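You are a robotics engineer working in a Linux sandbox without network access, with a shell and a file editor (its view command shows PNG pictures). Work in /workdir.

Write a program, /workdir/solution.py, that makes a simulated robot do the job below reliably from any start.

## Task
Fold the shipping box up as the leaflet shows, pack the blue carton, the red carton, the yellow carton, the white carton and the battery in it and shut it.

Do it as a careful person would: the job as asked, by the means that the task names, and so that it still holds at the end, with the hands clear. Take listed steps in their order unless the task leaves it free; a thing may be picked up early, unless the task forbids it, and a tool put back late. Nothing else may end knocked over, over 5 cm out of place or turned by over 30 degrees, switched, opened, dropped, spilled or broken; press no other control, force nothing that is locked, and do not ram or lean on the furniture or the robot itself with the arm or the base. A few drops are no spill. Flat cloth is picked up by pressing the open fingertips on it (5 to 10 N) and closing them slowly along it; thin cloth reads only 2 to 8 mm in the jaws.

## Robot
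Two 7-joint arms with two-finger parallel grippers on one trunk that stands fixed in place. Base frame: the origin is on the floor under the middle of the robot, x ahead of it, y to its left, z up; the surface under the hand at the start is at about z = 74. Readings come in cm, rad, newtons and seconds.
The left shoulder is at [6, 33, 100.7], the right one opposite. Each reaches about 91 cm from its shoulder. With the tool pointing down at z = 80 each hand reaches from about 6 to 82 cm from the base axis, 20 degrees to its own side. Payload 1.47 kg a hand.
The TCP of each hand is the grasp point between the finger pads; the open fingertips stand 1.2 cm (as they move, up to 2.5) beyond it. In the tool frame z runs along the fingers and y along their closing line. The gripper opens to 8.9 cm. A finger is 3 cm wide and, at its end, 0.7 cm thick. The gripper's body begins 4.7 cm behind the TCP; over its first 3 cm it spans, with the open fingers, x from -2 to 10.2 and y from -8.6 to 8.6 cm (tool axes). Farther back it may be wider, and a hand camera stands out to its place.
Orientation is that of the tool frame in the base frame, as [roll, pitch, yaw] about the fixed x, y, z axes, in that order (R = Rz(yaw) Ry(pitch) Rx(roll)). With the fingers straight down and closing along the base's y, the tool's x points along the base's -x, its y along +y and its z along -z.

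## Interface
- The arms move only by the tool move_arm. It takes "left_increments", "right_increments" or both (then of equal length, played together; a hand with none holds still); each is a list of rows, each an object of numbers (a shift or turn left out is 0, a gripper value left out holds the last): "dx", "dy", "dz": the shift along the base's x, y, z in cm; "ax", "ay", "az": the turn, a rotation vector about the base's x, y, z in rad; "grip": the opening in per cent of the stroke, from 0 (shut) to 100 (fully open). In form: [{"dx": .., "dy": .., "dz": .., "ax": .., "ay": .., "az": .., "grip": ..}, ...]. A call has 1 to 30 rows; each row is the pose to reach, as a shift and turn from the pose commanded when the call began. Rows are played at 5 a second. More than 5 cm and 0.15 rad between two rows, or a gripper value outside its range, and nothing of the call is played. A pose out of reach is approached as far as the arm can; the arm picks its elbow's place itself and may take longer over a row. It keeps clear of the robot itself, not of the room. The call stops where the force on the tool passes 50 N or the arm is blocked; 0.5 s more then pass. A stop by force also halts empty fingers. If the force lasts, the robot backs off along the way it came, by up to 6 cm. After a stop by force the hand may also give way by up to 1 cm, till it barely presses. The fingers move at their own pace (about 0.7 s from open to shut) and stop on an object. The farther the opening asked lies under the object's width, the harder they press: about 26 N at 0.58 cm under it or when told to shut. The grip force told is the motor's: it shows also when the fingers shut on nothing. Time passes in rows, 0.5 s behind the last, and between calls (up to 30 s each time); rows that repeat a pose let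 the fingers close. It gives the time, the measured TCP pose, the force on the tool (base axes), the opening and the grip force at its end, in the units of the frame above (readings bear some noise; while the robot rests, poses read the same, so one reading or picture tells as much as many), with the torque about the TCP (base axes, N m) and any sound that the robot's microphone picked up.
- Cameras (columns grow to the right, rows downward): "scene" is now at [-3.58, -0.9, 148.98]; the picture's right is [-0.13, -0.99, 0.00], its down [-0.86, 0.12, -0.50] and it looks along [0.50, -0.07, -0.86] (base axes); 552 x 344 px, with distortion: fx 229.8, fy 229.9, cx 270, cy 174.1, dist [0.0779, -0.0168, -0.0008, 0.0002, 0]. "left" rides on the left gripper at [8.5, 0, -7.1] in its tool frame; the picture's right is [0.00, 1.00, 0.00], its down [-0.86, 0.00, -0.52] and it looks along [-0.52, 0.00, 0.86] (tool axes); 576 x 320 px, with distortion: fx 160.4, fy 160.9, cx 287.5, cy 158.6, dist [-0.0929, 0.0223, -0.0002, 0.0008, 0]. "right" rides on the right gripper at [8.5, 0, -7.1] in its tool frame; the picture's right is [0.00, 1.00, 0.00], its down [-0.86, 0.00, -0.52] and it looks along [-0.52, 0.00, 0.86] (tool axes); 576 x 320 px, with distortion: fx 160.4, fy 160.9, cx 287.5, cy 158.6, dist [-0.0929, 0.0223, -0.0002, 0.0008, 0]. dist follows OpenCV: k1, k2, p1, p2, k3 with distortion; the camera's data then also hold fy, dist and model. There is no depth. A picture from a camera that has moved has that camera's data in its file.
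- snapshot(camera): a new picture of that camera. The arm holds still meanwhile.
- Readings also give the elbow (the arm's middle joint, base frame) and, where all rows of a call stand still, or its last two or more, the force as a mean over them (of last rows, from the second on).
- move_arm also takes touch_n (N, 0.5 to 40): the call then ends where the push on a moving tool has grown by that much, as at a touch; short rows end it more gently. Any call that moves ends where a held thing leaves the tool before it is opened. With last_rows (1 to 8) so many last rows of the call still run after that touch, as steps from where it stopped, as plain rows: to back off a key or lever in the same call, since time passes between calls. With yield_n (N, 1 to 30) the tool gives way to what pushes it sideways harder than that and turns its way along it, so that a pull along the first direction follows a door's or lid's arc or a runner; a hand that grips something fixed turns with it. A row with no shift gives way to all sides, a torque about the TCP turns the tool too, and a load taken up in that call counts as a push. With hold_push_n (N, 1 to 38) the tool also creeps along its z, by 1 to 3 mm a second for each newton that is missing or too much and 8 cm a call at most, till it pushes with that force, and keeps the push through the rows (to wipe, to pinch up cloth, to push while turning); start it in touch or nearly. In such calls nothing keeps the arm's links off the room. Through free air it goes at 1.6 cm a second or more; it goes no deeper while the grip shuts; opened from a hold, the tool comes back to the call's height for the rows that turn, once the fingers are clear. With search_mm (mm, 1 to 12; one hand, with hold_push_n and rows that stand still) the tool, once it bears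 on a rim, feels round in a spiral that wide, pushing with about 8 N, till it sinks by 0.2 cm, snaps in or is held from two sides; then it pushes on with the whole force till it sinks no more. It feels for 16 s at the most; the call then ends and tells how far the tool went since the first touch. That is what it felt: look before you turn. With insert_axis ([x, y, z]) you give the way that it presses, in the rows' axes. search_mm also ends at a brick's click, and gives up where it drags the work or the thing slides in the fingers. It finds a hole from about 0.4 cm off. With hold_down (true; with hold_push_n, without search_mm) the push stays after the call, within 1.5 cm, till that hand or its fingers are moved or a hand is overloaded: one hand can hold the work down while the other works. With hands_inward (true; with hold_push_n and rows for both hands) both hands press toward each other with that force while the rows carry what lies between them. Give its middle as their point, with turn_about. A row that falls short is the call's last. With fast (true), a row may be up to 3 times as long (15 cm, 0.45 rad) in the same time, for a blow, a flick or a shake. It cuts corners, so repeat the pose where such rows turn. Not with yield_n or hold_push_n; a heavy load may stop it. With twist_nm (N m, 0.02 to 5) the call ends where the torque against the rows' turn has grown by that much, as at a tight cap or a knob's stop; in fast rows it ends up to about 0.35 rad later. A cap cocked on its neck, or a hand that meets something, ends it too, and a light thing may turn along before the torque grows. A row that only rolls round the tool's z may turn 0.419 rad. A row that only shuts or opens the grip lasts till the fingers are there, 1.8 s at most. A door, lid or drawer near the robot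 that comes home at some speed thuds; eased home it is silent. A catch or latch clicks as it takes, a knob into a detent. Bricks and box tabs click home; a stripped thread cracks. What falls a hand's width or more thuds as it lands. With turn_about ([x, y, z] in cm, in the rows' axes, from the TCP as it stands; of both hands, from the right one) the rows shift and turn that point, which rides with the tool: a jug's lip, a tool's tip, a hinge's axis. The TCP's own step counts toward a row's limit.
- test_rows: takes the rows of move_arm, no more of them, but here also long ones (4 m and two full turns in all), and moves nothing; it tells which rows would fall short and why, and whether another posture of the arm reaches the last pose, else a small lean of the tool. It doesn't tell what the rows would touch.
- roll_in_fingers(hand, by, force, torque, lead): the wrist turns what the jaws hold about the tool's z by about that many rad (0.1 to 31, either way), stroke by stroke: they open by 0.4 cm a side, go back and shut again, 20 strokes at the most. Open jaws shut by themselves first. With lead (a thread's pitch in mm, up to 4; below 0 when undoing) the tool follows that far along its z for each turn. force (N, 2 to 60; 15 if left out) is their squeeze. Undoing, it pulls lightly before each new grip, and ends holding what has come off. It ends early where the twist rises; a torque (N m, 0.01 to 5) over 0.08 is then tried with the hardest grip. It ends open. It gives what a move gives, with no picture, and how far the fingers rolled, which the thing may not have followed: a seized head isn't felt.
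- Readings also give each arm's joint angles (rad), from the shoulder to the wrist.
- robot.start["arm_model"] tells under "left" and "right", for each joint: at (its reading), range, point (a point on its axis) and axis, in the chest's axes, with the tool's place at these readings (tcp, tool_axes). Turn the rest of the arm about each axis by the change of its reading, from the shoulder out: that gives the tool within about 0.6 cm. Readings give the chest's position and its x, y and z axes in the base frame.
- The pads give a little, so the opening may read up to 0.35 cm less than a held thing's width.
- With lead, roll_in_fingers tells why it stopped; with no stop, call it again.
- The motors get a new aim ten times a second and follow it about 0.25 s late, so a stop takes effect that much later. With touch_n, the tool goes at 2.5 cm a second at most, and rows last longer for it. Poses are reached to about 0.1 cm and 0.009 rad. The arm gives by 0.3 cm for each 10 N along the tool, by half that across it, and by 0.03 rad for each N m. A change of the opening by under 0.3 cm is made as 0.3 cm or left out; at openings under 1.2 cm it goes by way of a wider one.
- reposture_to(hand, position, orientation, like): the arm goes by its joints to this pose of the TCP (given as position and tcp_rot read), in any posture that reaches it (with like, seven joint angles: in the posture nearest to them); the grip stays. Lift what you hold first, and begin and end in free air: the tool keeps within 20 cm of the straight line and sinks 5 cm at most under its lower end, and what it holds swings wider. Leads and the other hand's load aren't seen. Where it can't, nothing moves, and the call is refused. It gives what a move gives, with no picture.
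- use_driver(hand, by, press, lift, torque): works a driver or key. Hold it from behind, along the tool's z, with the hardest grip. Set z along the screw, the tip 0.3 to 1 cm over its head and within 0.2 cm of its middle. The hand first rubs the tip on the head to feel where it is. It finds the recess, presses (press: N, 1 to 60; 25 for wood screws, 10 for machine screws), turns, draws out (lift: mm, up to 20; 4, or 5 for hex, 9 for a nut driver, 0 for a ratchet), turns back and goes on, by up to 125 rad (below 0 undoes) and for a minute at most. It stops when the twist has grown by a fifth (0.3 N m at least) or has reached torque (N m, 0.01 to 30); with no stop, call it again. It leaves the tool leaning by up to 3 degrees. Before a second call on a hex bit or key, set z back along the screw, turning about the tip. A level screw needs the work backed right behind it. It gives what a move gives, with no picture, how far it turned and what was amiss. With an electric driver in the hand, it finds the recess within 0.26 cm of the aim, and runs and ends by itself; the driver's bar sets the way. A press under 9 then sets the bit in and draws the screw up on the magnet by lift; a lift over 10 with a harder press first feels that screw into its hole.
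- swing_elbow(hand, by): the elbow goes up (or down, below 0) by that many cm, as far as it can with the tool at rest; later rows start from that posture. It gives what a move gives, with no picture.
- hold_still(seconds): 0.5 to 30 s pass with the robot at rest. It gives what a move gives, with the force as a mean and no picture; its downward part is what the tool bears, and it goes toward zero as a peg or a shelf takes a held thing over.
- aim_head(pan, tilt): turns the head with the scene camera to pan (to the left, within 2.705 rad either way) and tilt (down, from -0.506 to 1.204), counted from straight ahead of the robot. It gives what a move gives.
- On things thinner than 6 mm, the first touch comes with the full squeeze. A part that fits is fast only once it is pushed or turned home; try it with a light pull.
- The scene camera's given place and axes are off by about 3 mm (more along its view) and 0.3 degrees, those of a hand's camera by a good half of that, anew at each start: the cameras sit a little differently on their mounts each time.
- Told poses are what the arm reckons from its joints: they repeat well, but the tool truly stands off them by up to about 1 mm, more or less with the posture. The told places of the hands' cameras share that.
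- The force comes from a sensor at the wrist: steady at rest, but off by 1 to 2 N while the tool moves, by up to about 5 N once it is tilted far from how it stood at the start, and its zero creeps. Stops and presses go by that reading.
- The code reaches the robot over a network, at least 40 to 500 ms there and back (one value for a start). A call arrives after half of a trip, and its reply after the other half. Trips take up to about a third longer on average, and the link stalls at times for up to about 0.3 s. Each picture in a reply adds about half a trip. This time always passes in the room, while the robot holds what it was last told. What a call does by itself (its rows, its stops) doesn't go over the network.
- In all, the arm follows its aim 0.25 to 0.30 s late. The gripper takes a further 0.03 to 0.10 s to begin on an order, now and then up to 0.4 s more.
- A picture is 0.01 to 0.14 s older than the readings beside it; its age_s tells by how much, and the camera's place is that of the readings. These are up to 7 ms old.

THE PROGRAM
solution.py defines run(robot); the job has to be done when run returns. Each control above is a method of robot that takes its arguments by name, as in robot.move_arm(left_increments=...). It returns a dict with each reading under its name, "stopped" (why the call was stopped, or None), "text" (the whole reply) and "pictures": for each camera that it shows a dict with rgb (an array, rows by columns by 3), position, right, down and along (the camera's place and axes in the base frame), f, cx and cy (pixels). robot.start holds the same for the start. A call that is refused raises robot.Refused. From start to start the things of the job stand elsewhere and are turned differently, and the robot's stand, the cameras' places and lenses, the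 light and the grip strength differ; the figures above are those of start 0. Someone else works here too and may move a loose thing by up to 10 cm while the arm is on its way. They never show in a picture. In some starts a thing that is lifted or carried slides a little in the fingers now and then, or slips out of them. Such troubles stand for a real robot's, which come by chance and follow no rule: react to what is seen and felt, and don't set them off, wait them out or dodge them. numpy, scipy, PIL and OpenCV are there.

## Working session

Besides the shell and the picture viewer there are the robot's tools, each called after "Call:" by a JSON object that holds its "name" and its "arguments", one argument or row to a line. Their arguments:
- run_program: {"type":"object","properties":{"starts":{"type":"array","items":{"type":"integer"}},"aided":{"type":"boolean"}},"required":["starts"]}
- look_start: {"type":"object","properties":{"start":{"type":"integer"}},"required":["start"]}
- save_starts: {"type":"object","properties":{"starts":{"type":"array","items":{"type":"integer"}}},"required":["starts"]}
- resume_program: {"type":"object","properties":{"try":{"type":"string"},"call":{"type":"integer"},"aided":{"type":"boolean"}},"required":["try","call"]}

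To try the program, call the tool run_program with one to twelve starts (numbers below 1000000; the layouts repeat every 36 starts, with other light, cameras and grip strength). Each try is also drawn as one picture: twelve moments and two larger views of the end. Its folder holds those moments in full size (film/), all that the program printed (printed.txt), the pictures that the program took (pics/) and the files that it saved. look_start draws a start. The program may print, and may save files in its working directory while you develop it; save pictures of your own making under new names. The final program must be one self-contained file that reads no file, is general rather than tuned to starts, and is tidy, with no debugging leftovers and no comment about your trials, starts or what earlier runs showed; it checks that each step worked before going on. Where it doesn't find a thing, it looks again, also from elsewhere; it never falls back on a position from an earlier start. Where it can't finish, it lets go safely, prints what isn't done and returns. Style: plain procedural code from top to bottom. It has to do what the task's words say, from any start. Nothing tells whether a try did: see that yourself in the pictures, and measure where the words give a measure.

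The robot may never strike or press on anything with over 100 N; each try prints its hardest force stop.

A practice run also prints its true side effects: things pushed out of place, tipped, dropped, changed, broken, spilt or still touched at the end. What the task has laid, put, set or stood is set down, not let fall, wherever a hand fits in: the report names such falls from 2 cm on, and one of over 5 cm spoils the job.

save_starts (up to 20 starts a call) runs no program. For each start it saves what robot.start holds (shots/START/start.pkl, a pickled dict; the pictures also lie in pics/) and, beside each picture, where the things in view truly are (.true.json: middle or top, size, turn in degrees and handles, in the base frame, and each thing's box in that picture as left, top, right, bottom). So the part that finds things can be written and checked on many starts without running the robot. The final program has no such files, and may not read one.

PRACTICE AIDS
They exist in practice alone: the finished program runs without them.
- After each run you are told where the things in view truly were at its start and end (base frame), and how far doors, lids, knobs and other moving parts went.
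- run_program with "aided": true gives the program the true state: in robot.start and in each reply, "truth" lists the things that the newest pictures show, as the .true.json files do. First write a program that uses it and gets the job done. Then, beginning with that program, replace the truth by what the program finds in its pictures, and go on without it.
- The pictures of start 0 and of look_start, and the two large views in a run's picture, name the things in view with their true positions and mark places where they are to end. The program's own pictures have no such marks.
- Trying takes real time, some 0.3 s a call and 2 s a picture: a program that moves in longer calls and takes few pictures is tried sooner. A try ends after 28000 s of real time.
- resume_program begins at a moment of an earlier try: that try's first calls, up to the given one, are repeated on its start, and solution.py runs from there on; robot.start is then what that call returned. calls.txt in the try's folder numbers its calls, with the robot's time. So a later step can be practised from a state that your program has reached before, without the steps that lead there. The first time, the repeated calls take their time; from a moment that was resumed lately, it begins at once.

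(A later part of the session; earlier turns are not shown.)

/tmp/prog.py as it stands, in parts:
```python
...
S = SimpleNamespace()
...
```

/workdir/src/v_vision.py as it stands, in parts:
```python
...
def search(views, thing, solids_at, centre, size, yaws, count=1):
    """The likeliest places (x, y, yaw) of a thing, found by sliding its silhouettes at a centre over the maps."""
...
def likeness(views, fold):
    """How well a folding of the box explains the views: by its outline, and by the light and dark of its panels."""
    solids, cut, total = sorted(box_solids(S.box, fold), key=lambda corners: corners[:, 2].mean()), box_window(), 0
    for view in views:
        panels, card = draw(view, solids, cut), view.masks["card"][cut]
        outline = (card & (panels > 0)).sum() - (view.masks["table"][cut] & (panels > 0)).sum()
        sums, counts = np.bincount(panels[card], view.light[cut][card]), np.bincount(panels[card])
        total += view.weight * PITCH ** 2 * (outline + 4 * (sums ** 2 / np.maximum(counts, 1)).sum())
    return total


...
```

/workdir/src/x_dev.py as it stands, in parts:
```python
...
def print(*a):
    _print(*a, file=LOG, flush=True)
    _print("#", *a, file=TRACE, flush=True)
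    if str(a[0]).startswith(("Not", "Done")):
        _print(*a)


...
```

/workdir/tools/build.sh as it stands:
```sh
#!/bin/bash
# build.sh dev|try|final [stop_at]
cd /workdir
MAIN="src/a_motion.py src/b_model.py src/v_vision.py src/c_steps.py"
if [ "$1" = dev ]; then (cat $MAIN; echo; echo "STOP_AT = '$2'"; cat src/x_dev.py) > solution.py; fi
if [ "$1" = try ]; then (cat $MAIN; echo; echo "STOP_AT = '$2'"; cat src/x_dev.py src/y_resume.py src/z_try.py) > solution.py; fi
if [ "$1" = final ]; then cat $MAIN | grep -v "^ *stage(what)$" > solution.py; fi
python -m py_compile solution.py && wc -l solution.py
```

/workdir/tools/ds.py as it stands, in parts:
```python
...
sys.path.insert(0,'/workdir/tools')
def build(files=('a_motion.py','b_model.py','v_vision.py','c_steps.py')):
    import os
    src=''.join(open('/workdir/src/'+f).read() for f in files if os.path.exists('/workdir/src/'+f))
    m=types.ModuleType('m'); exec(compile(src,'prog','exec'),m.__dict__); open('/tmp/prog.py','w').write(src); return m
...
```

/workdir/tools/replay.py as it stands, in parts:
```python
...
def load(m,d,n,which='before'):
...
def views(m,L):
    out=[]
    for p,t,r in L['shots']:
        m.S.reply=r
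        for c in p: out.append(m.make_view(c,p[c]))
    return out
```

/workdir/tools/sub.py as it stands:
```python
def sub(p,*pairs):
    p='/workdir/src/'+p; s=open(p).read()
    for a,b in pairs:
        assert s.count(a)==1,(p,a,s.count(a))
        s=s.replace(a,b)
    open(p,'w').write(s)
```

```bash
cd /workdir; cat tools/showlook.py tools/replay.py tools/flap.py; OMP_NUM_THREADS=1 python tools/showlook.py 074_start20 22
```

```text
"""showlook.py DIR n [thing]: pictures, and maps with the model after the look"""
import sys; sys.path.insert(0,'/workdir/tools')
from replay import *
m=build(); S=m.S; d=sys.argv[1]; ims=[]
for n in map(int,sys.argv[2].split(',')):
    L=load(m,d,n,'after'); vs=views(m,L)
    for v,(p,t,r) in zip(vs,L['shots']):
        cut=m.box_window(); sol=m.box_solids(S.box,S.fold)
        if len(sys.argv)>3:
            B=pickle.loads(L['before']); T=S.items.get(sys.argv[3]) or B['items'][sys.argv[3]]; cut=m.window(T,14); sol=m.item_solids(sys.argv[3],*T[:3])
        ims.append(np.hstack([cv2.resize(list(p.values())[0]['rgb'],(540,300)),cv2.resize(paint(m,v,sol,cut),(300,300),interpolation=cv2.INTER_NEAREST)]))
save(tile(ims,2))
"""replays the looks of a dev run offline: re.py DIR [first last]"""
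import sys; sys.path.insert(0,'/workdir/tools')
from ds import *
def load(m,d,n,which='before'):
    L=pickle.load(open('/workdir/runs/%s/look%03d.pkl'%(d,n),'rb')); S=m.S
    vars(S).update(pickle.loads(L[which])); S.holder=S.holder and (S.holder[0],getattr(m,S.holder[1]))
    fs=[f for f in sorted(glob.glob('/workdir/runs/%s/state*.pkl'%d),key=lambda f:int(f.split('state')[1][:-4])) if int(f.split('state')[1][:-4])<=L['call']]
    free=pickle.load(open(fs[-1],'rb'))[1]
    S.free=np.unpackbits(free)[:len(m.LEVELS)*m.MAP_X.size].reshape(len(m.LEVELS),*m.MAP_X.shape)>0
    shots=list(L['shots']); S.reply=shots[0][2]
    def snapshot(camera):
        p,t,r=shots.pop(0); S.reply=r; return dict(pictures=p)
    S.robot=types.SimpleNamespace(snapshot=snapshot)
    return L
def views(m,L):
    out=[]
    for p,t,r in L['shots']:
        m.S.reply=r
        for c in p: out.append(m.make_view(c,p[c]))
    return out
from replay import *
import re
m=build(); S=m.S
for d in sorted(glob.glob('/workdir/runs/059_start*')+glob.glob('/workdir/runs/063_start*')):
    txt=open(d+'/log.txt').read()
    g=re.search(r'== tucking.*\n   L(\d+)',txt)
    if not g: continue
    d=d.split('/')[-1]; L=load(m,d,int(g.group(1))); V=views(m,L)
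    base=m.likeness(V,S.fold); best=[]
    for lid in range(60,101,5):
        for flap in range(0,71,10):
            f={**S.fold,'lid':lid,'lid flap':flap}
            if m.flap_fits(f): best.append((m.likeness(V,f)-base,lid,flap))
    m.read_creases(V,['lid','lid flap'])
    print(d,'%.1f %d %d'%max(best),'->',S.fold['lid'],S.fold['lid flap'])
```

View /workdir/view/a.png

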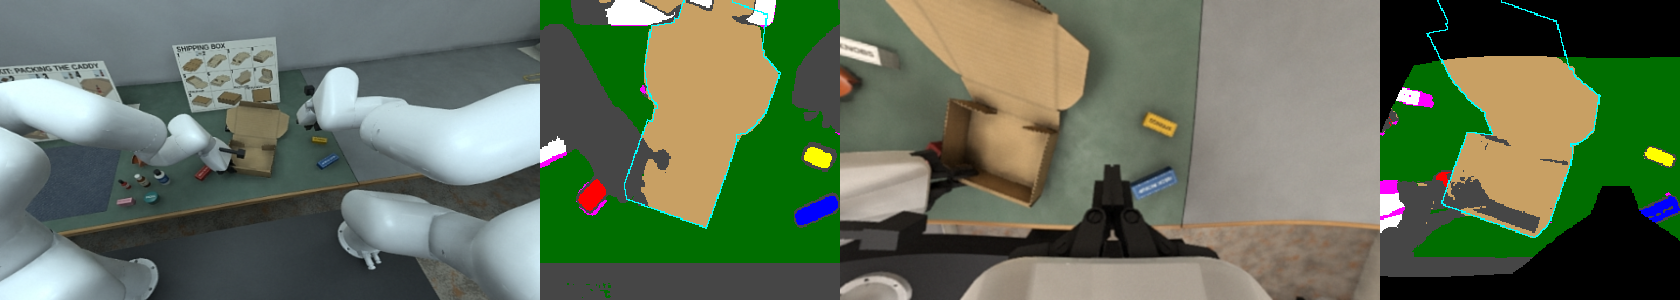

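```bash
cd /workdir/tools; cat > /tmp/e.py <<'E'
from sub import sub
sub('v_vision.py',
('''        outline = (card & (panels > 0)).sum() - (view.masks["table"][cut] & (panels > 0)).sum()
''','''        other = view.masks["table"][cut] | view.masks["white carton"][cut]
        outline = (card & (panels > 0)).sum() - (other & (panels > 0)).sum()
'''))
E
cat > margins.py <<'E'
"""margins.py TAGPART DIR...: likeness of the crease's angles against the expected one"""
import sys; sys.path.insert(0,'/workdir/tools')
from replay import *
import re
np.set_printoptions(precision=0,suppress=True,linewidth=200)
m=build(); S=m.S
for d in sorted(sum((glob.glob('/workdir/runs/%s*'%a) for a in sys.argv[2:]),[])):
    if not os.path.exists(d+'/log.txt'): continue
    g=re.search(r'== folding the (%s) .*\n(?:   L.*\n)*?   L(\d+).*\n==' % sys.argv[1],open(d+'/log.txt').read())
    if not g: continue
    name=g.group(1); d=d.split('/')[-1]; L=load(m,d,int(g.group(2))); V=views(m,L)
    base=m.likeness(V,S.fold)
    print(d,np.array([m.likeness(V,{**S.fold,name:a})-base for a in range(0,101,10)]))
E
export OMP_NUM_THREADS=1; grep -n "^import\|^from" ds.py; python margins.py "lid flap" 074 063 | head -30;  PYTHONPATH=. python /tmp/e.py; echo; python margins.py "lid flap" 074 063 | head -30
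```

```text
1:import pickle,glob,types,sys,numpy as np,cv2
14:from kin import ARM
15:from scipy.spatial.transform import Rotation
Traceback (most recent call last):
  File "/workdir/tools/margins.py", line 8, in <module>
    if not os.path.exists(d+'/log.txt'): continue
           ^^
NameError: name 'os' is not defined. Did you forget to import 'os'?
Traceback (most recent call last):
  File "/workdir/tools/margins.py", line 8, in <module>
    if not os.path.exists(d+'/log.txt'): continue
           ^^
NameError: name 'os' is not defined. Did you forget to import 'os'?
```

```bash
cd /workdir/tools; sed -i 's/^import re$/import re, os/' margins.py; export OMP_NUM_THREADS=1; cat ds.py | head -13; python margins.py "lid flap" 074 063 | head -30
```

```text
import pickle,glob,types,sys,numpy as np,cv2
sys.path.insert(0,'/workdir/tools')
def build(files=('a_motion.py','b_model.py','v_vision.py','c_steps.py')):
    import os
    src=''.join(open('/workdir/src/'+f).read() for f in files if os.path.exists('/workdir/src/'+f))
    m=types.ModuleType('m'); exec(compile(src,'prog','exec'),m.__dict__); open('/tmp/prog.py','w').write(src); return m
def look(run,start,n): return pickle.load(open('/workdir/runs/%03d_start%d/look%03d.pkl'%(run,start,n),'rb'))
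def tile(ims,cols):
    h=max(i.shape[0] for i in ims); w=max(i.shape[1] for i in ims); rows=-(-len(ims)//cols)
    M=np.zeros((rows*h,cols*w,3),np.uint8)
    for k,i in enumerate(ims): M[k//cols*h:k//cols*h+i.shape[0],k%cols*w:k%cols*w+i.shape[1]]=i
    return M
def save(M,name='a'): cv2.imwrite('/workdir/view/%s.png'%name,M[...,::-1])
063_start10 [-10. -10. -10. -10.  -8.  -5.  -1.  -2.  -9. -14. -18.]
063_start11 [-14. -14. -13. -12. -10.  -6.  -2.  -3.  -9. -17. -21.]
063_start17 [-14. -13. -13. -11.  -9.  -6.  -1.  -3.  -9. -16. -19.]
063_start25 [-17. -17. -16. -14. -11.  -8.  -2.  -5. -14. -23. -26.]
063_start32 [-14. -14. -14. -12.  -9.  -6.  -1.  -6. -14. -22. -26.]
063_start33 [-12. -12. -11. -10.  -8.  -5.  -1.  -3. -11. -17. -21.]
063_start34 [-14. -14. -13. -12.  -9.  -5.  -0.  -5. -12. -21. -24.]
063_start35 [-12. -12. -11. -11.  -9.  -6.  -1.  -1.  -8. -15. -19.]
063_start4 [-11. -11. -11. -10.  -8.  -6.  -1.  -3. -11. -19. -23.]
063_start7 [-18. -18. -17. -15. -12.  -8.  -2.  -5. -14. -24. -28.]
074_start0 [-14. -14. -13. -12.  -9.  -5.  -0.  -5. -13. -21. -25.]
074_start14 [-20. -20. -19. -17. -13.  -8.  -2.  -6. -16. -26. -31.]
074_start18 [-14. -13. -13. -11. -10.  -7.  -2.  -4. -10. -19. -25.]
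074_start19 [-13. -13. -12. -11.  -9.  -5.  -1.  -2. -10. -18. -22.]
074_start20 [ -1.  -1.  -1.  -0.  -0.  -1.   0.  -3. -11. -20. -24.]
074_start22 [-20. -20. -19. -17. -14.  -9.  -2.  -5. -16. -26. -31.]
074_start23 [-10. -10.  -9.  -8.  -6.  -4.  -1.  -4. -13. -23. -27.]
074_start24 [-16. -15. -15. -13. -11.  -8.  -2.  -5. -12. -22. -27.]
074_start26 [-12. -12. -11. -10.  -9.  -6.  -0.  -3. -11. -19. -22.]
074_start27 [-16. -15. -14. -13. -10.  -6.  -1.  -5. -13. -21. -25.]
074_start29 [-15. -15. -14. -13. -10.  -7.  -1.  -5. -12. -19. -22.]
074_start30 [-16. -16. -15. -13. -10.  -5.   1.  -7. -18. -28. -31.]
```

```bash
cd /workdir/tools; cat > /tmp/e.py <<'E'
from sub import sub
sub('v_vision.py',
('''        other = view.masks["table"][cut] | view.masks["white carton"][cut]
        outline = (card & (panels > 0)).sum() - (other & (panels > 0)).sum()
''','''        # White tells most against a panel, since a leaflet behind the box has drawings in the colour of the card.
        outline = (1 * card - view.masks["table"][cut] - 3 * view.masks["white carton"][cut])[panels > 0].sum()
'''))
E
PYTHONPATH=. python /tmp/e.py; export OMP_NUM_THREADS=1; (python margins.py "lid flap" 074 | cut -c5-) > /tmp/a.txt & (python margins.py "back wall" 074 | cut -d' ' -f2-) > /tmp/b.txt; wait; paste /tmp/a.txt /tmp/b.txt | tr -s ' ' | tr -d '.'; (python margins.py "right lid wing" 074 | cut -c5-) > /tmp/a.txt & (python margins.py "left lid wing" 074 | cut -d' ' -f2-) > /tmp/b.txt; wait; paste /tmp/a.txt /tmp/b.txt | tr -s ' ' | tr -d '.'
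```

```text
start0 [-28 -28 -26 -22 -17 -9 -1 -5 -13 -21 -24]	[ -284 -223 -160 -96 -19 -63 -191 -425 -620 -872 -1021]
start14 [-20 -20 -19 -17 -13 -8 -2 -6 -16 -26 -31]	[ -296 -228 -163 -92 -5 -81 -219 -455 -636 -846 -1012]
start18 [-14 -13 -13 -11 -10 -7 -2 -4 -10 -19 -25]	[-271 -210 -147 -83 -16 -60 -175 -408 -579 -818 -998]
start19 [-13 -13 -12 -11 -9 -5 -1 -2 -10 -18 -22]	[-276 -216 -157 -94 -19 -73 -198 -419 -596 -835 -985]
start20 [-11 -10 -10 -8 -7 -5 -1 -3 -11 -20 -24]	[ -279 -214 -153 -86 -11 -78 -214 -448 -619 -876 -1042]
start22 [-27 -27 -25 -23 -19 -12 -3 -5 -16 -26 -31]	[ -275 -213 -151 -86 -17 -50 -181 -408 -600 -824 -1010]
start23 [-18 -18 -17 -15 -12 -8 -1 -4 -13 -23 -27]	[ -259 -203 -148 -89 -16 -73 -201 -418 -592 -852 -1004]
start24 [-16 -15 -15 -13 -11 -8 -2 -5 -12 -22 -27]	[-260 -199 -140 -76 -6 -72 -199 -432 -590 -791 -976]
start26 [-23 -23 -22 -21 -17 -11 -1 -3 -11 -19 -22]	[-255 -200 -145 -85 -17 -47 -174 -388 -565 -803 -990]
start27 [-16 -15 -14 -13 -10 -6 -1 -5 -13 -21 -25]	
start29 [-15 -15 -14 -13 -10 -7 -1 -5 -12 -19 -22]	
start30 [-16 -16 -15 -13 -10 -5 1 -7 -18 -28 -31]	
start18 [-59 -53 -46 -36 -23 -7 -3 -14 -19 -21 -22]	[-71 -67 -57 -43 -28 -12 -0 -11 -15 -18 -19]
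start19 [-42 -37 -31 -25 -18 -9 1 -9 -13 -15 -16]	[-70 -66 -58 -45 -31 -15 3 -5 -12 -15 -16]
start23 [-60 -56 -49 -39 -26 -10 -2 -15 -19 -22 -23]	
start24 [-57 -52 -44 -35 -22 -7 -3 -13 -17 -20 -21]	
```

```bash
cd /workdir; for s in 0 14 19 24 30; do echo "--- $s"; grep -B3 -A5 "^packing the items:" runs/074_start$s/log.txt | grep -v "^      q" | cut -c1-110; done
```

```text
--- 0
== packing the items  (call 244, t=499)
   L34 red carton [-15.1  20.1] -72 red:0.2/-1
   L35 red carton [-16.3  15.2] -77 red:1.1/-10
packing the items: the red carton has moved
   L36 box 43.6 2.6 -15 err 0.05 0.07 0.1 bw=39 flap=59 llw=58 rlw=56
== packing the items  (call 255, t=519)
   L37 red carton [-16.7  11. ] -67 red:0.1/-0
   L38 red carton [-16.7  11. ] -67 red:0.1/0
   L39 red carton [0.1 5.5] -0 red:0.3/-0
--
   L49 battery [15.2 21.1] -32 bat:0.5/12
   L50 battery [15.3 20.9] -51 bat:0.3/-8
   L51 battery [ 4.8 -0. ] -90 bat:0.4/-1
packing the items: the battery is not where it was set down
   L52 box 43.5 2.6 -15 err 0.03 0.08 0.1 bw=39 flap=59 llw=58 rlw=56
== squaring the box  (call 323, t=645)
   L53 box 43.7 2.5 -15 err 0.00 0.14 0.2 bw=39 flap=58 llw=58 rlw=56
   L54 box 42.6 -0.5 -0 err 0.01 0.05 -0.1 bw=39 flap=58 llw=58 rlw=56
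== lowering the wings into the box  (call 335, t=665)
--- 14
== packing the items  (call 259, t=579)
   L38 yellow carton [ -7.7 -21.6] -49 yel:0.2/-0
   L39 yellow carton [ -7.9 -21.5] -48 yel:0.2/0
packing the items: the yellow carton is not between the fingers
   L40 box 45.9 -3.8 -5 err -0.04 -0.04 0.1 bw=39 flap=61 llw=57 rlw=57 yel:1.8/-69
== packing the items  (call 274, t=608)
   L41 yellow carton [ -6.6 -15.4] -48 yel:0.2/-4
   L42 yellow carton [ -6.8 -15.3] -45 yel:0.2/-1
   L43 yellow carton [ 1.2 -0.1] 89 yel:0.3/-0
--- 19
== packing the items  (call 243, t=496)
   L34 red carton [-5.3 27.8] -0 red:0.2/-0
   L35 red carton [-5.4 27.7] -0 red:0.2/-0
packing the items: the red carton is not between the fingers
   L36 box 46.9 8.7 0 err 0.06 -0.01 0.0 bw=39 flap=65 llw=57 rlw=57
== packing the items  (call 258, t=519)
   L37 red carton [-1.1 21.1] -4 red:0.1/-0
   L38 red carton [-1.1 21. ] -4 red:0.1/0
   L39 red carton [0.2 5.4] 0 red:0.2/0
--- 24
   L46 battery [ 8.2 20.9] -28 bat:0.2/-1
   L47 battery [ 8.3 20.7] -30 bat:0.2/-3
   NOTE c301 carry: stopped in row 11 (left hand): the held thing left the tool
packing the items: stopped in row 11 (left hand): the held thing left the tool; the commanded pose is now the 
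   L48 box 42.9 -11.3 0 err -0.07 0.08 0.0 bw=38 flap=61 llw=58 rlw=57
== packing the items  (call 308, t=644)
   L49 box 42.9 -11.3 -0 err 0.01 0.08 -0.1 bw=38 flap=62 llw=57 rlw=58
   L50 box 42.9 -16.3 0 err -0.06 -0.03 0.3 bw=38 flap=62 llw=58 rlw=57
   L51 battery [ 3.  19.4] -52 bat:0.1/-2
--- 30
== packing the items  (call 219, t=461)
   L29 blue carton [  4.1 -23.3] 53 blu:0.2/-2
   L30 blue carton [  4.  -23.3] 54 blu:0.2/-1
packing the items: the blue carton is not between the fingers
   L31 box 43.3 -4.1 0 err -0.07 -0.01 0.0 bw=41 flap=60 llw=58 rlw=56
== packing the items  (call 234, t=486)
   L32 blue carton [  4.1 -23.8] 42 blu:0.2/1
   L33 blue carton [  4.  -23.8] 41 blu:0.3/-0
   L34 blue carton [ 0.2 -5.4] 1 blu:0.4/1
```

```bash
cd /workdir; grep -B8 -A3 "^# packing the items: the blue" runs/074_start30/trace.txt | sed -E 's/ q\[[^]]*\]//g; s/ t[0-9]+ / /; s/\[ +/[/g; s/ +/ /g' | sed -E 's/^(c[0-9]+ [a-z_]+\/[0-9]+) [^|]*\|/\1/' | cut -c1-150; grep -n "someone\|Someone\|moved" runs/074_start30/*.txt | head; ls runs/074_start30 | grep -v "pkl"
```

```text
c220 watch/765 [-0. -23.9 15. ] g0.00 F[-1. -0.3 0.4]
# L29 blue carton [4.1 -23.3] 53 blu:0.2/-2
c222 pick/1318 [4.1 -23.4 6.5] g7.13 F[-1.3 -0.2 0.3]
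# L30 blue carton [4. -23.3] 54 blu:0.2/-1
c224 pick/1328 [4. -23.4 3.5] g7.13 F[-1.1 -0.2 0.6]
c225 pick/1329 [4. -23.4 1.7] g7.13 F[-1.4 0.5 2.4]
c226 pick/1333 [4. -23.3 2.1] g0.00 F[-1.3 -0.1 0.5]
c227 pick/1335 [4. -23.3 2.7] g7.19 F[-0.9 -0.1 -0.1]
# packing the items: the blue carton is not between the fingers
c228 back_off/1594 [4. -23.3 2.7] g7.19 F[-1.1 -0.3 0. ]
c229 back_off/1594 [4. -23.3 12.3] g8.87 F[-1.1 -0.4 0.1]
c230 park/264 [1. -21. 17.] g0.00 F[-1. -0.4 0.3]
calls.txt
film
film.png
log.txt
pics
printed.txt
solution.py
trace.txt
```

```bash
cd /workdir; tools/build.sh dev
```

```text
1796 solution.py
```

Call:
{"name": "run_program", "arguments": {
  "starts": [56,38,52,70,46,61,67,37,41,44,45,48],
  "aided": true
}}

```text
start 56: the program ran to its end; ended at 743 s after 379 calls; force stops 0; side effects: none; picture: runs/075_start56/film.png
truly, at the start (base frame, cm): shipping box middle [44.7, -11.8, 74.1], turned -100.0 degrees; carton middle [36.8, -34.3, 75.0], turned 115.0 degrees; shipping box inside top [44.9, -11.8, 74.3], turned -100.0 degrees; carton middle [41.0, 12.4, 75.0], turned -43.0 degrees; carton middle [48.3, -34.7, 74.9], turned 68.0 degrees; carton middle [60.7, 17.4, 75.0], turned -102.0 degrees; battery middle [63.8, 1.6, 74.8], turned -13.0 degrees; shipping box right side middle [42.6, -23.1, 74.1], turned to 0.0 degrees (shut 90.0, open 0.0); shipping box right front ear middle [33.1, -21.4, 74.1], turned to -0.0 degrees (shut 90.0, open 0.0); shipping box right back ear middle [52.0, -24.8, 74.1], turned to 0.0 degrees (shut 90.0, open 0.0); shipping box front wall middle [35.3, -10.0, 74.1], turned to -0.0 degrees (shut 90.0, open 0.0); shipping box left front ear middle [37.2, 1.4, 74.1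], turned to -0.0 degrees (shut 90.0, open 0.0); shipping box wall top middle [32.6, -9.5, 74.1], turned to -0.0 degrees (shut 90.0, open 0.0); shipping box back wall middle [54.1, -13.5, 74.1], turned to -0.0 degrees (shut 90.0, open 0.0); shipping box inner wall middle [30.0, -9.1, 74.1], turned to 0.0 degrees (shut 90.0, open 0.0); shipping box left side middle [46.8, -0.4, 74.1], turned to 0.0 degrees (shut 90.0, open 0.0)
truly, at the end (base frame, cm): shipping box inside top [42.1, -6.8, 74.3], turned -91.0 degrees; shipping box right lid wing middle [42.0, -15.5, 77.0], turned to 87.8 degrees (shut 90.0, open 0.0); shipping box left lid wing middle [42.2, 2.0, 77.0], turned to 87.8 degrees (shut 90.0, open 0.0); polish bottle middle [39.2, 27.0, 78.4], turned -90.0 degrees; shipping box right side middle [41.8, -15.9, 76.6], turned to 90.1 degrees (shut 90.0, open 0.0); shipping box left side middle [42.0, 2.4, 76.6], turned to 90.0 degrees (shut 90.0, open 0.0); oil bottle middle [39.2, 33.5, 77.8], turned -90.0 degrees; shipping box lid middle [42.4, -6.8, 78.8], turned to 90.7 degrees (shut 90.0, open 0.0); pick tin middle [32.2, 30.5, 75.4], turned -90.0 degrees; shipping box wall top middle [35.1, -6.7, 79.0], turned to 76.4 degrees (shut 90.0, open 0.0); duster middle [54.8, 31.1, 76.0], its own corners [[48.4, 38.3, 76.8], [53.5, 30.3, 74.1], [51.8, 25.9, 75.9], [60.0, 39.0, 74.1]], 26% lying open; shipping box lid flap middle [35.8, -6.7, 76.7], turned to 89.6 degrees (shut 90.0, open 0.0); shipping box inner wall middle [35.4, -6.7, 76.7], turned to 102.5 degrees (shut 90.0, open 0.0); shipping box back wall middle [49.0, -6.8, 76.6], turned to 90.7 degrees (shut 90.0, open 0.0); shipping box front wall middle [34.7, -6.7, 76.6], turned to 89.6 degrees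 (shut 90.0, open 0.0); lube bottle middle [39.2, 39.5, 77.0], turned -90.0 degrees
truly, parts that move: shipping box right side turns from 90 (shut) to 0 (open) degrees: 0 at the start, 0 to 140.4 on the way, 90.1 at the end; shipping box right front ear turns from 90 (shut) to 0 (open) degrees: -0 at the start, -12.2 to 166.6 on the way, 89.6 at the end; shipping box right back ear turns from 90 (shut) to 0 (open) degrees: 0 at the start, -12.2 to 167.8 on the way, 94.6 at the end; shipping box front wall turns from 90 (shut) to 0 (open) degrees: -0 at the start, -0 to 91.1 on the way, 89.6 at the end; shipping box left front ear turns from 90 (shut) to 0 (open) degrees: -0 at the start, -11.8 to 166 on the way, 89.6 at the end; shipping box wall top turns from 90 (shut) to 0 (open) degrees: -0 at the start, -0 to 87.3 on the way, 76.4 at the end; shipping box back wall turns from 90 (shut) to 0 (open) degrees: -0 at the start, -1.7 to 90.7 on the way, 90.7 at the end; shipping box inner wall turns from 90 (shut) to 0 (open) degrees: 0 at the start, 0 to 127.7 on the way, 102.5 at the end
Done: the box is folded, packed and shut.

start 38: the program ran to its end; ended at 778 s after 340 calls; force stops 0; side effects: none; picture: runs/075_start38/film.png
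truly, at the start (base frame, cm): shipping box middle [40.9, -1.1, 74.1], turned -62.0 degrees; carton middle [32.0, -26.2, 75.0], turned -22.0 degrees; shipping box inside top [41.0, -1.0, 74.3], turned -62.0 degrees; carton middle [44.5, 21.5, 75.0], turned 92.0 degrees; carton middle [69.6, -11.1, 74.9], turned -23.0 degrees; carton middle [59.2, 27.4, 75.0], turned 130.0 degrees; battery middle [31.7, 31.3, 74.8], turned 120.0 degrees; shipping box right side middle [46.3, -11.3, 74.1], turned to 0.0 degrees (shut 90.0, open 0.0); shipping box right back ear middle [54.7, -6.8, 74.1], turned to 0.0 degrees (shut 90.0, open 0.0); shipping box right front ear middle [37.7, -15.9, 74.1], turned to -0.0 degrees (shut 90.0, open 0.0); polish bottle middle [39.2, 37.0, 78.4], turned -90.0 degrees; shipping box left back ear middle [43.9, 13.5, 74.1], turned to 0.0 degrees (shut 90.0, open 0.0); shipping box right lid wing middle [62.5, -1.5, 74.1], turned to 0.0 degrees (shut 90.0, open 0.0); shipping box back wall middle [49.3, 3.4, 74.1], turned to -0.0 degrees (shut 90.0, open 0.0); shipping box front wall middle [32.4, -5.6, 74.1], turned to -0.0 degrees (shut 90.0, open 0.0); shipping box left lid wing middle [52.6, 17.0, 74.1], turned to 0.0 degrees (shut 90.0, open 0.0)
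truly, at the end (base frame, cm): shipping box inside top [41.8, -0.1, 74.3], turned -90.0 degrees; shipping box right lid wing middle [41.8, -8.9, 77.0], turned to 87.8 degrees (shut 90.0, open 0.0); shipping box left lid wing middle [41.9, 8.6, 77.0], turned to 87.8 degrees (shut 90.0, open 0.0); shipping box right side middle [41.6, -9.3, 76.6], turned to 89.8 degrees (shut 90.0, open 0.0); shipping box left side middle [41.7, 9.0, 76.6], turned to 89.9 degrees (shut 90.0, open 0.0); polish bottle middle [39.2, 37.0, 78.4], turned -90.0 degrees; shipping box lid middle [42.1, -0.1, 78.8], turned to 90.9 degrees (shut 90.0, open 0.0); shipping box wall top middle [34.8, -0.1, 79.0], turned to 77.3 degrees (shut 90.0, open 0.0); shipping box inner wall middle [35.2, -0.1, 76.7], turned to 101.7 degrees (shut 90.0, open 0.0); shipping box back wall middle [48.8, -0.1, 76.6], turned to 90.6 degrees (shut 90.0, open 0.0); shipping box front wall middle [34.5, -0.1, 76.6], turned to 89.6 degrees (shut 90.0, open 0.0); oil bottle middle [39.2, 43.5, 77.8], turned -90.0 degrees; pick tin middle [32.2, 40.5, 75.4], turned -90.0 degrees; duster middle [54.8, 41.1, 76.0], its own corners [[48.4, 48.3, 76.8], [53.5, 40.3, 74.1], [51.8, 35.9, 75.9], [60.0, 49.0, 74.1]], 26% lying open; lube bottle middle [39.2, 49.5, 77.0], turned -90.0 degrees; fret eraser middle [32.2, 48.5, 75.5], turned 0.0 degrees
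truly, parts that move: shipping box right side turns from 90 (shut) to 0 (open) degrees: 0 at the start, 0 to 139.6 on the way, 89.8 at the end; shipping box right back ear turns from 90 (shut) to 0 (open) degrees: 0 at the start, -10.6 to 169.4 on the way, 96.5 at the end; shipping box right front ear turns from 90 (shut) to 0 (open) degrees: -0 at the start, -10.6 to 166.9 on the way, 89.6 at the end; shipping box left back ear turns from 90 (shut) to 0 (open) degrees: 0 at the start, -15.7 to 165.6 on the way, 95.7 at the end; shipping box right lid wing turns from 90 (shut) to 0 (open) degrees: 0 at the start, 0 to 103.3 on the way, 87.8 at the end; shipping box back wall turns from 90 (shut) to 0 (open) degrees: -0 at the start, -1.2 to 90.7 on the way, 90.6 at the end; shipping box front wall turns from 90 (shut) to 0 (open) degrees: -0 at the start, -0 to 91.3 on the way, 89.6 at the end; shipping box left lid wing turns from 90 (shut) to 0 (open) degrees: 0 at the start, 0 to 103.5 on the way, 87.8 at the end
Done: the box is folded, packed and shut.

start 52: the program ran to its end; ended at 876 s after 379 calls; force stops 0; side effects: none; picture: runs/075_start52/film.png
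truly, at the start (base frame, cm): shipping box middle [61.1, -19.6, 74.1], turned -98.0 degrees; carton middle [47.2, -36.5, 75.0], turned -163.0 degrees; shipping box inside top [61.3, -19.6, 74.3], turned -98.0 degrees; carton middle [58.4, 5.7, 75.0], turned -1.0 degrees; carton middle [64.0, -38.1, 74.9], turned -13.0 degrees; carton middle [62.8, 16.4, 75.0], turned -34.0 degrees; battery middle [72.4, 9.0, 74.8], turned -35.0 degrees; shipping box inner wall middle [46.2, -17.5, 74.1], turned to 0.0 degrees (shut 90.0, open 0.0); shipping box wall top middle [48.9, -17.9, 74.1], turned to -0.0 degrees (shut 90.0, open 0.0); shipping box right front ear middle [49.8, -29.7, 74.1], turned to -0.0 degrees (shut 90.0, open 0.0); shipping box front wall middle [51.6, -18.3, 74.1], turned to -0.0 degrees (shut 90.0, open 0.0); lube bottle middle [49.2, 39.5, 77.0], turned -90.0 degrees; fret eraser middle [42.2, 38.5, 75.5], turned 0.0 degrees; shipping box left front ear middle [53.1, -6.8, 74.1], turned to -0.0 degrees (shut 90.0, open 0.0); oil bottle middle [49.2, 33.5, 77.8], turned -90.0 degrees; shipping box right side middle [59.5, -31.1, 74.1], turned to 0.0 degrees (shut 90.0, open 0.0)
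truly, at the end (base frame, cm): shipping box inside top [46.9, -8.0, 74.3], turned -90.0 degrees; shipping box right lid wing middle [46.8, -16.8, 77.0], turned to 87.9 degrees (shut 90.0, open 0.0); shipping box left lid wing middle [46.9, 0.7, 77.0], turned to 87.7 degrees (shut 90.0, open 0.0); shipping box right side middle [46.7, -17.2, 76.6], turned to 90.3 degrees (shut 90.0, open 0.0); shipping box left side middle [46.8, 1.1, 76.6], turned to 89.6 degrees (shut 90.0, open 0.0); polish bottle middle [49.2, 27.0, 78.4], turned -90.0 degrees; shipping box lid middle [47.2, -8.0, 78.9], turned to 90.1 degrees (shut 90.0, open 0.0); pick tin middle [42.2, 30.5, 75.4], turned -90.0 degrees; oil bottle middle [49.2, 33.5, 77.8], turned -90.0 degrees; shipping box wall top middle [39.9, -8.0, 79.0], turned to 77.2 degrees (shut 90.0, open 0.0); shipping box back wall middle [53.8, -8.1, 76.6], turned to 90.7 degrees (shut 90.0, open 0.0); shipping box inner wall middle [40.2, -8.0, 76.7], turned to 101.8 degrees (shut 90.0, open 0.0); shipping box front wall middle [39.5, -8.0, 76.6], turned to 89.6 degrees (shut 90.0, open 0.0); duster middle [64.8, 31.1, 76.0], its own corners [[58.4, 38.3, 76.8], [63.5, 30.3, 74.1], [61.8, 26.0, 75.9], [70.0, 39.0, 74.1]], 26% lying open; lube bottle middle [49.2, 39.5, 77.0], turned -90.0 degrees; fret eraser middle [42.2, 38.5, 75.5], turned 0.0 degrees
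truly, parts that move: shipping box inner wall turns from 90 (shut) to 0 (open) degrees: 0 at the start, 0 to 132.8 on the way, 101.8 at the end; shipping box wall top turns from 90 (shut) to 0 (open) degrees: -0 at the start, -0 to 87.5 on the way, 77.2 at the end; shipping box right front ear turns from 90 (shut) to 0 (open) degrees: -0 at the start, -9.9 to 166.5 on the way, 89.6 at the end; shipping box front wall turns from 90 (shut) to 0 (open) degrees: -0 at the start, -0 to 91.2 on the way, 89.6 at the end; shipping box left front ear turns from 90 (shut) to 0 (open) degrees: -0 at the start, -8.3 to 166.3 on the way, 89.6 at the end; shipping box right side turns from 90 (shut) to 0 (open) degrees: 0 at the start, 0 to 139.3 on the way, 90.3 at the end; shipping box left side turns from 90 (shut) to 0 (open) degrees: 0 at the start, 0 to 138.5 on the way, 89.6 at the end; shipping box left back ear turns from 90 (shut) to 0 (open) degrees: 0 at the start, -8.3 to 165.6 on the way, 95.6 at the end
Done: the box is folded, packed and shut.

start 70: the program ran to its end; ended at 739 s after 345 calls; force stops 0; side effects: none; picture: runs/075_start70/film.png
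truly, at the start (base frame, cm): shipping box middle [50.3, 6.4, 74.1], turned -124.0 degrees; carton middle [34.9, -18.2, 75.0], turned 128.0 degrees; shipping box inside top [50.5, 6.3, 74.3], turned -124.0 degrees; carton middle [65.3, 34.6, 75.0], turned 141.0 degrees; carton middle [52.9, -19.0, 74.9], turned 106.0 degrees; carton middle [57.8, 25.1, 75.0], turned 78.0 degrees; battery middle [32.6, 17.8, 74.8], turned -117.0 degrees; shipping box right side middle [43.8, -3.2, 74.1], turned to 0.0 degrees (shut 90.0, open 0.0); shipping box right back ear middle [51.8, -8.5, 74.1], turned to 0.0 degrees (shut 90.0, open 0.0); polish bottle middle [39.2, 42.0, 78.4], turned -90.0 degrees; duster middle [54.8, 46.1, 76.0], its own corners [[48.4, 53.3, 76.8], [53.5, 45.3, 74.1], [51.8, 40.9, 75.9], [60.0, 54.0, 74.1]], 26% lying open; shipping box right front ear middle [35.8, 2.2, 74.1], turned to -0.0 degrees (shut 90.0, open 0.0); oil bottle middle [39.2, 48.5, 77.8], turned -90.0 degrees; shipping box back wall middle [58.3, 1.0, 74.1], turned to -0.0 degrees (shut 90.0, open 0.0); shipping box right lid wing middle [60.1, -12.9, 74.1], turned to 0.0 degrees (shut 90.0, open 0.0); shipping box left front ear middle [48.7, 21.4, 74.1], turned to -0.0 degrees (shut 90.0, open 0.0)
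truly, at the end (base frame, cm): shipping box inside top [42.6, -0.2, 74.3], turned -91.0 degrees; shipping box left lid wing middle [42.7, 8.6, 76.9], turned to 87.8 degrees (shut 90.0, open 0.0); shipping box left side middle [42.5, 9.0, 76.6], turned to 89.7 degrees (shut 90.0, open 0.0); shipping box right lid wing middle [42.5, -8.9, 76.9], turned to 87.8 degrees (shut 90.0, open 0.0); shipping box right side middle [42.3, -9.3, 76.6], turned to 90.0 degrees (shut 90.0, open 0.0); shipping box lid middle [42.8, -0.2, 78.7], turned to 91.2 degrees (shut 90.0, open 0.0); shipping box wall top middle [35.5, -0.1, 79.0], turned to 78.3 degrees (shut 90.0, open 0.0); polish bottle middle [39.2, 42.0, 78.4], turned -90.0 degrees; shipping box inner wall middle [35.9, -0.1, 76.7], turned to 100.7 degrees (shut 90.0, open 0.0); shipping box back wall middle [49.5, -0.2, 76.6], turned to 90.7 degrees (shut 90.0, open 0.0); shipping box front wall middle [35.2, -0.1, 76.6], turned to 89.5 degrees (shut 90.0, open 0.0); oil bottle middle [39.2, 48.5, 77.8], turned -90.0 degrees; pick tin middle [32.2, 45.5, 75.4], turned -90.0 degrees; duster middle [54.8, 46.1, 76.0], its own corners [[48.4, 53.3, 76.8], [53.5, 45.3, 74.1], [51.8, 40.9, 75.9], [60.0, 54.0, 74.1]], 26% lying open; lube bottle middle [39.2, 54.5, 77.0], turned -90.0 degrees; fret eraser middle [32.2, 53.5, 75.5], turned 0.0 degrees
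truly, parts that move: shipping box right side turns from 90 (shut) to 0 (open) degrees: 0 at the start, 0 to 141.1 on the way, 90 at the end; shipping box right back ear turns from 90 (shut) to 0 (open) degrees: 0 at the start, -13.6 to 165.9 on the way, 95.4 at the end; shipping box right front ear turns from 90 (shut) to 0 (open) degrees: -0 at the start, -13.6 to 166.8 on the way, 89.6 at the end; shipping box back wall turns from 90 (shut) to 0 (open) degrees: -0 at the start, -1.6 to 90.7 on the way, 90.7 at the end; shipping box right lid wing turns from 90 (shut) to 0 (open) degrees: 0 at the start, 0 to 103.5 on the way, 87.8 at the end; shipping box left front ear turns from 90 (shut) to 0 (open) degrees: -0 at the start, -8 to 166.5 on the way, 89.6 at the end; shipping box left side turns from 90 (shut) to 0 (open) degrees: 0 at the start, 0 to 138.4 on the way, 89.7 at the end; shipping box wall top turns from 90 (shut) to 0 (open) degrees: -0 at the start, -0 to 88.6 on the way, 78.3 at the end
Done: the box is folded, packed and shut.

start 46: the program ran to its end; ended at 79 s after 75 calls; force stops 0; side effects: none; picture: runs/075_start46/film.png
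truly, at the start (base frame, cm): shipping box middle [51.7, -1.0, 74.1], turned -110.0 degrees; carton middle [41.9, -18.8, 75.0], turned 76.0 degrees; shipping box inside top [51.9, -1.1, 74.3], turned -110.0 degrees; carton middle [76.1, 14.9, 75.0], turned 180.0 degrees; carton middle [87.3, -12.9, 74.9], turned 63.0 degrees; carton middle [85.4, 14.4, 75.0], turned 25.0 degrees; battery middle [63.2, 22.3, 74.8], turned 58.0 degrees; shipping box left front ear middle [46.4, 13.2, 74.1], turned to -0.0 degrees (shut 90.0, open 0.0); polish bottle middle [49.2, 37.0, 78.4], turned -90.0 degrees; shipping box right side middle [47.9, -11.9, 74.1], turned to 0.0 degrees (shut 90.0, open 0.0); shipping box right front ear middle [38.7, -8.6, 74.1], turned to -0.0 degrees (shut 90.0, open 0.0); shipping box inner wall middle [37.6, 4.0, 74.1], turned to -0.0 degrees (shut 90.0, open 0.0); shipping box wall top middle [40.1, 3.1, 74.1], turned to -0.0 degrees (shut 90.0, open 0.0); shipping box left side middle [55.6, 9.9, 74.1], turned to 0.0 degrees (shut 90.0, open 0.0); shipping box right back ear middle [56.9, -15.1, 74.1], turned to 0.0 degrees (shut 90.0, open 0.0); shipping box front wall middle [42.7, 2.2, 74.1], turned to -0.0 degrees (shut 90.0, open 0.0)
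truly, at the end (base frame, cm): shipping box middle [51.7, -1.0, 74.1], turned -110.0 degrees; carton middle [41.9, -18.8, 75.0], turned 76.0 degrees; shipping box inside top [51.9, -1.1, 74.3], turned -110.0 degrees; carton middle [76.1, 14.9, 75.0], turned 180.0 degrees; carton middle [87.3, -12.9, 74.9], turned 63.0 degrees; carton middle [85.4, 14.4, 75.0], turned 25.0 degrees; battery middle [63.2, 22.3, 74.8], turned 58.0 degrees; polish bottle middle [49.2, 37.0, 78.4], turned -90.0 degrees; oil bottle middle [49.2, 43.5, 77.8], turned -90.0 degrees; shipping box right back ear middle [56.9, -15.1, 74.1], turned to 0.0 degrees (shut 90.0, open 0.0); shipping box left front ear middle [46.4, 13.2, 74.1], turned to -0.0 degrees (shut 90.0, open 0.0); shipping box left side middle [55.6, 9.9, 74.1], turned to 0.0 degrees (shut 90.0, open 0.0); shipping box right side middle [47.9, -11.9, 74.1], turned to 0.0 degrees (shut 90.0, open 0.0); duster middle [64.8, 41.1, 76.0], its own corners [[58.4, 48.3, 76.8], [63.5, 40.3, 74.1], [61.8, 36.0, 75.9], [70.0, 49.0, 74.1]], 26% lying open; pick tin middle [42.2, 40.5, 75.4], turned -90.0 degrees; shipping box right lid wing middle [66.1, -17.2, 74.1], turned to 0.0 degrees (shut 90.0, open 0.0)
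truly, parts that move: shipping box left front ear turns from 90 (shut) to 0 (open) degrees: -0 at the start, -0 to -0 on the way, -0 at the end; shipping box right side turns from 90 (shut) to 0 (open) degrees: 0 at the start, 0 to 0 on the way, 0 at the end; shipping box right front ear turns from 90 (shut) to 0 (open) degrees: -0 at the start, -0 to -0 on the way, -0 at the end; shipping box inner wall turns from 90 (shut) to 0 (open) degrees: -0 at the start, -0 to -0 on the way, -0 at the end; shipping box wall top turns from 90 (shut) to 0 (open) degrees: -0 at the start, -0 to -0 on the way, -0 at the end; shipping box left side turns from 90 (shut) to 0 (open) degrees: 0 at the start, 0 to 0 on the way, 0 at the end; shipping box right back ear turns from 90 (shut) to 0 (open) degrees: 0 at the start, 0 to 0 on the way, 0 at the end; shipping box front wall turns from 90 (shut) to 0 (open) degrees: -0 at the start, -0 to -0 on the way, -0 at the end
Not finished: gave up at finding the blank.

start 61: the program ran to its end; ended at 631 s after 344 calls; force stops 0; side effects: none; picture: runs/075_start61/film.png
truly, at the start (base frame, cm): shipping box middle [51.0, -5.0, 74.1], turned -129.0 degrees; carton middle [42.9, -26.2, 75.0], turned -157.0 degrees; shipping box inside top [51.1, -5.1, 74.3], turned -129.0 degrees; carton middle [56.3, 17.3, 75.0], turned -71.0 degrees; carton middle [65.5, -37.3, 74.9], turned -112.0 degrees; carton middle [66.7, 11.2, 75.0], turned -55.0 degrees; battery middle [40.5, 22.6, 74.8], turned -14.0 degrees; shipping box right back ear middle [51.0, -19.9, 74.1], turned to 0.0 degrees (shut 90.0, open 0.0); shipping box right side middle [43.6, -13.9, 74.1], turned to 0.0 degrees (shut 90.0, open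 0.0); shipping box right lid wing middle [58.9, -25.1, 74.1], turned to 0.0 degrees (shut 90.0, open 0.0); shipping box left front ear middle [50.8, 10.2, 74.1], turned to -0.0 degrees (shut 90.0, open 0.0); shipping box back wall middle [58.4, -11.0, 74.1], turned to -0.0 degrees (shut 90.0, open 0.0); shipping box inner wall middle [39.4, 4.6, 74.1], turned to 0.0 degrees (shut 90.0, open 0.0); polish bottle middle [44.2, 32.0, 78.4], turned -90.0 degrees; shipping box wall top middle [41.5, 2.9, 74.1], turned to -0.0 degrees (shut 90.0, open 0.0); shipping box front wall middle [43.6, 1.1, 74.1], turned to -0.0 degrees (shut 90.0, open 0.0)
truly, at the end (base frame, cm): shipping box inside top [42.0, -0.1, 74.3], turned -91.0 degrees; polish bottle middle [44.2, 32.0, 78.4], turned -90.0 degrees; shipping box left lid wing middle [42.2, 8.7, 76.9], turned to 87.8 degrees (shut 90.0, open 0.0); shipping box right lid wing middle [41.9, -8.9, 76.9], turned to 87.9 degrees (shut 90.0, open 0.0); shipping box left side middle [42.0, 9.1, 76.6], turned to 90.1 degrees (shut 90.0, open 0.0); shipping box right side middle [41.7, -9.2, 76.6], turned to 90.4 degrees (shut 90.0, open 0.0); pick tin middle [37.2, 35.5, 75.4], turned -90.0 degrees; oil bottle middle [44.2, 38.5, 77.8], turned -90.0 degrees; shipping box lid middle [42.3, -0.1, 78.8], turned to 90.9 degrees (shut 90.0, open 0.0); shipping box wall top middle [35.0, 0.0, 79.0], turned to 78.2 degrees (shut 90.0, open 0.0); shipping box inner wall middle [35.3, 0.0, 76.7], turned to 100.8 degrees (shut 90.0, open 0.0); shipping box back wall middle [49.0, -0.2, 76.6], turned to 90.6 degrees (shut 90.0, open 0.0); shipping box front wall middle [34.6, 0.0, 76.6], turned to 89.5 degrees (shut 90.0, open 0.0);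 duster middle [59.8, 36.1, 76.0], its own corners [[53.4, 43.3, 76.8], [58.5, 35.3, 74.1], [56.8, 30.9, 75.9], [65.0, 44.0, 74.1]], 26% lying open; lube bottle middle [44.2, 44.5, 77.0], turned -90.0 degrees; fret eraser middle [37.2, 43.5, 75.5], turned 0.0 degrees
truly, parts that move: shipping box right back ear turns from 90 (shut) to 0 (open) degrees: 0 at the start, -14.6 to 166.3 on the way, 94.7 at the end; shipping box right side turns from 90 (shut) to 0 (open) degrees: 0 at the start, 0 to 141.5 on the way, 90.4 at the end; shipping box right lid wing turns from 90 (shut) to 0 (open) degrees: 0 at the start, 0 to 98.4 on the way, 87.9 at the end; shipping box left front ear turns from 90 (shut) to 0 (open) degrees: -0 at the start, -7.7 to 168.4 on the way, 89.6 at the end; shipping box back wall turns from 90 (shut) to 0 (open) degrees: -0 at the start, -1.8 to 90.7 on the way, 90.6 at the end; shipping box inner wall turns from 90 (shut) to 0 (open) degrees: 0 at the start, -0.2 to 127.4 on the way, 100.8 at the end; shipping box wall top turns from 90 (shut) to 0 (open) degrees: -0 at the start, -0 to 86.9 on the way, 78.2 at the end; shipping box front wall turns from 90 (shut) to 0 (open) degrees: -0 at the start, -0 to 91.2 on the way, 89.5 at the end
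Done: the box is folded, packed and shut.

start 67: the program ran to its end; ended at 618 s after 333 calls; force stops 0; side effects: none; picture: runs/075_start67/film.png
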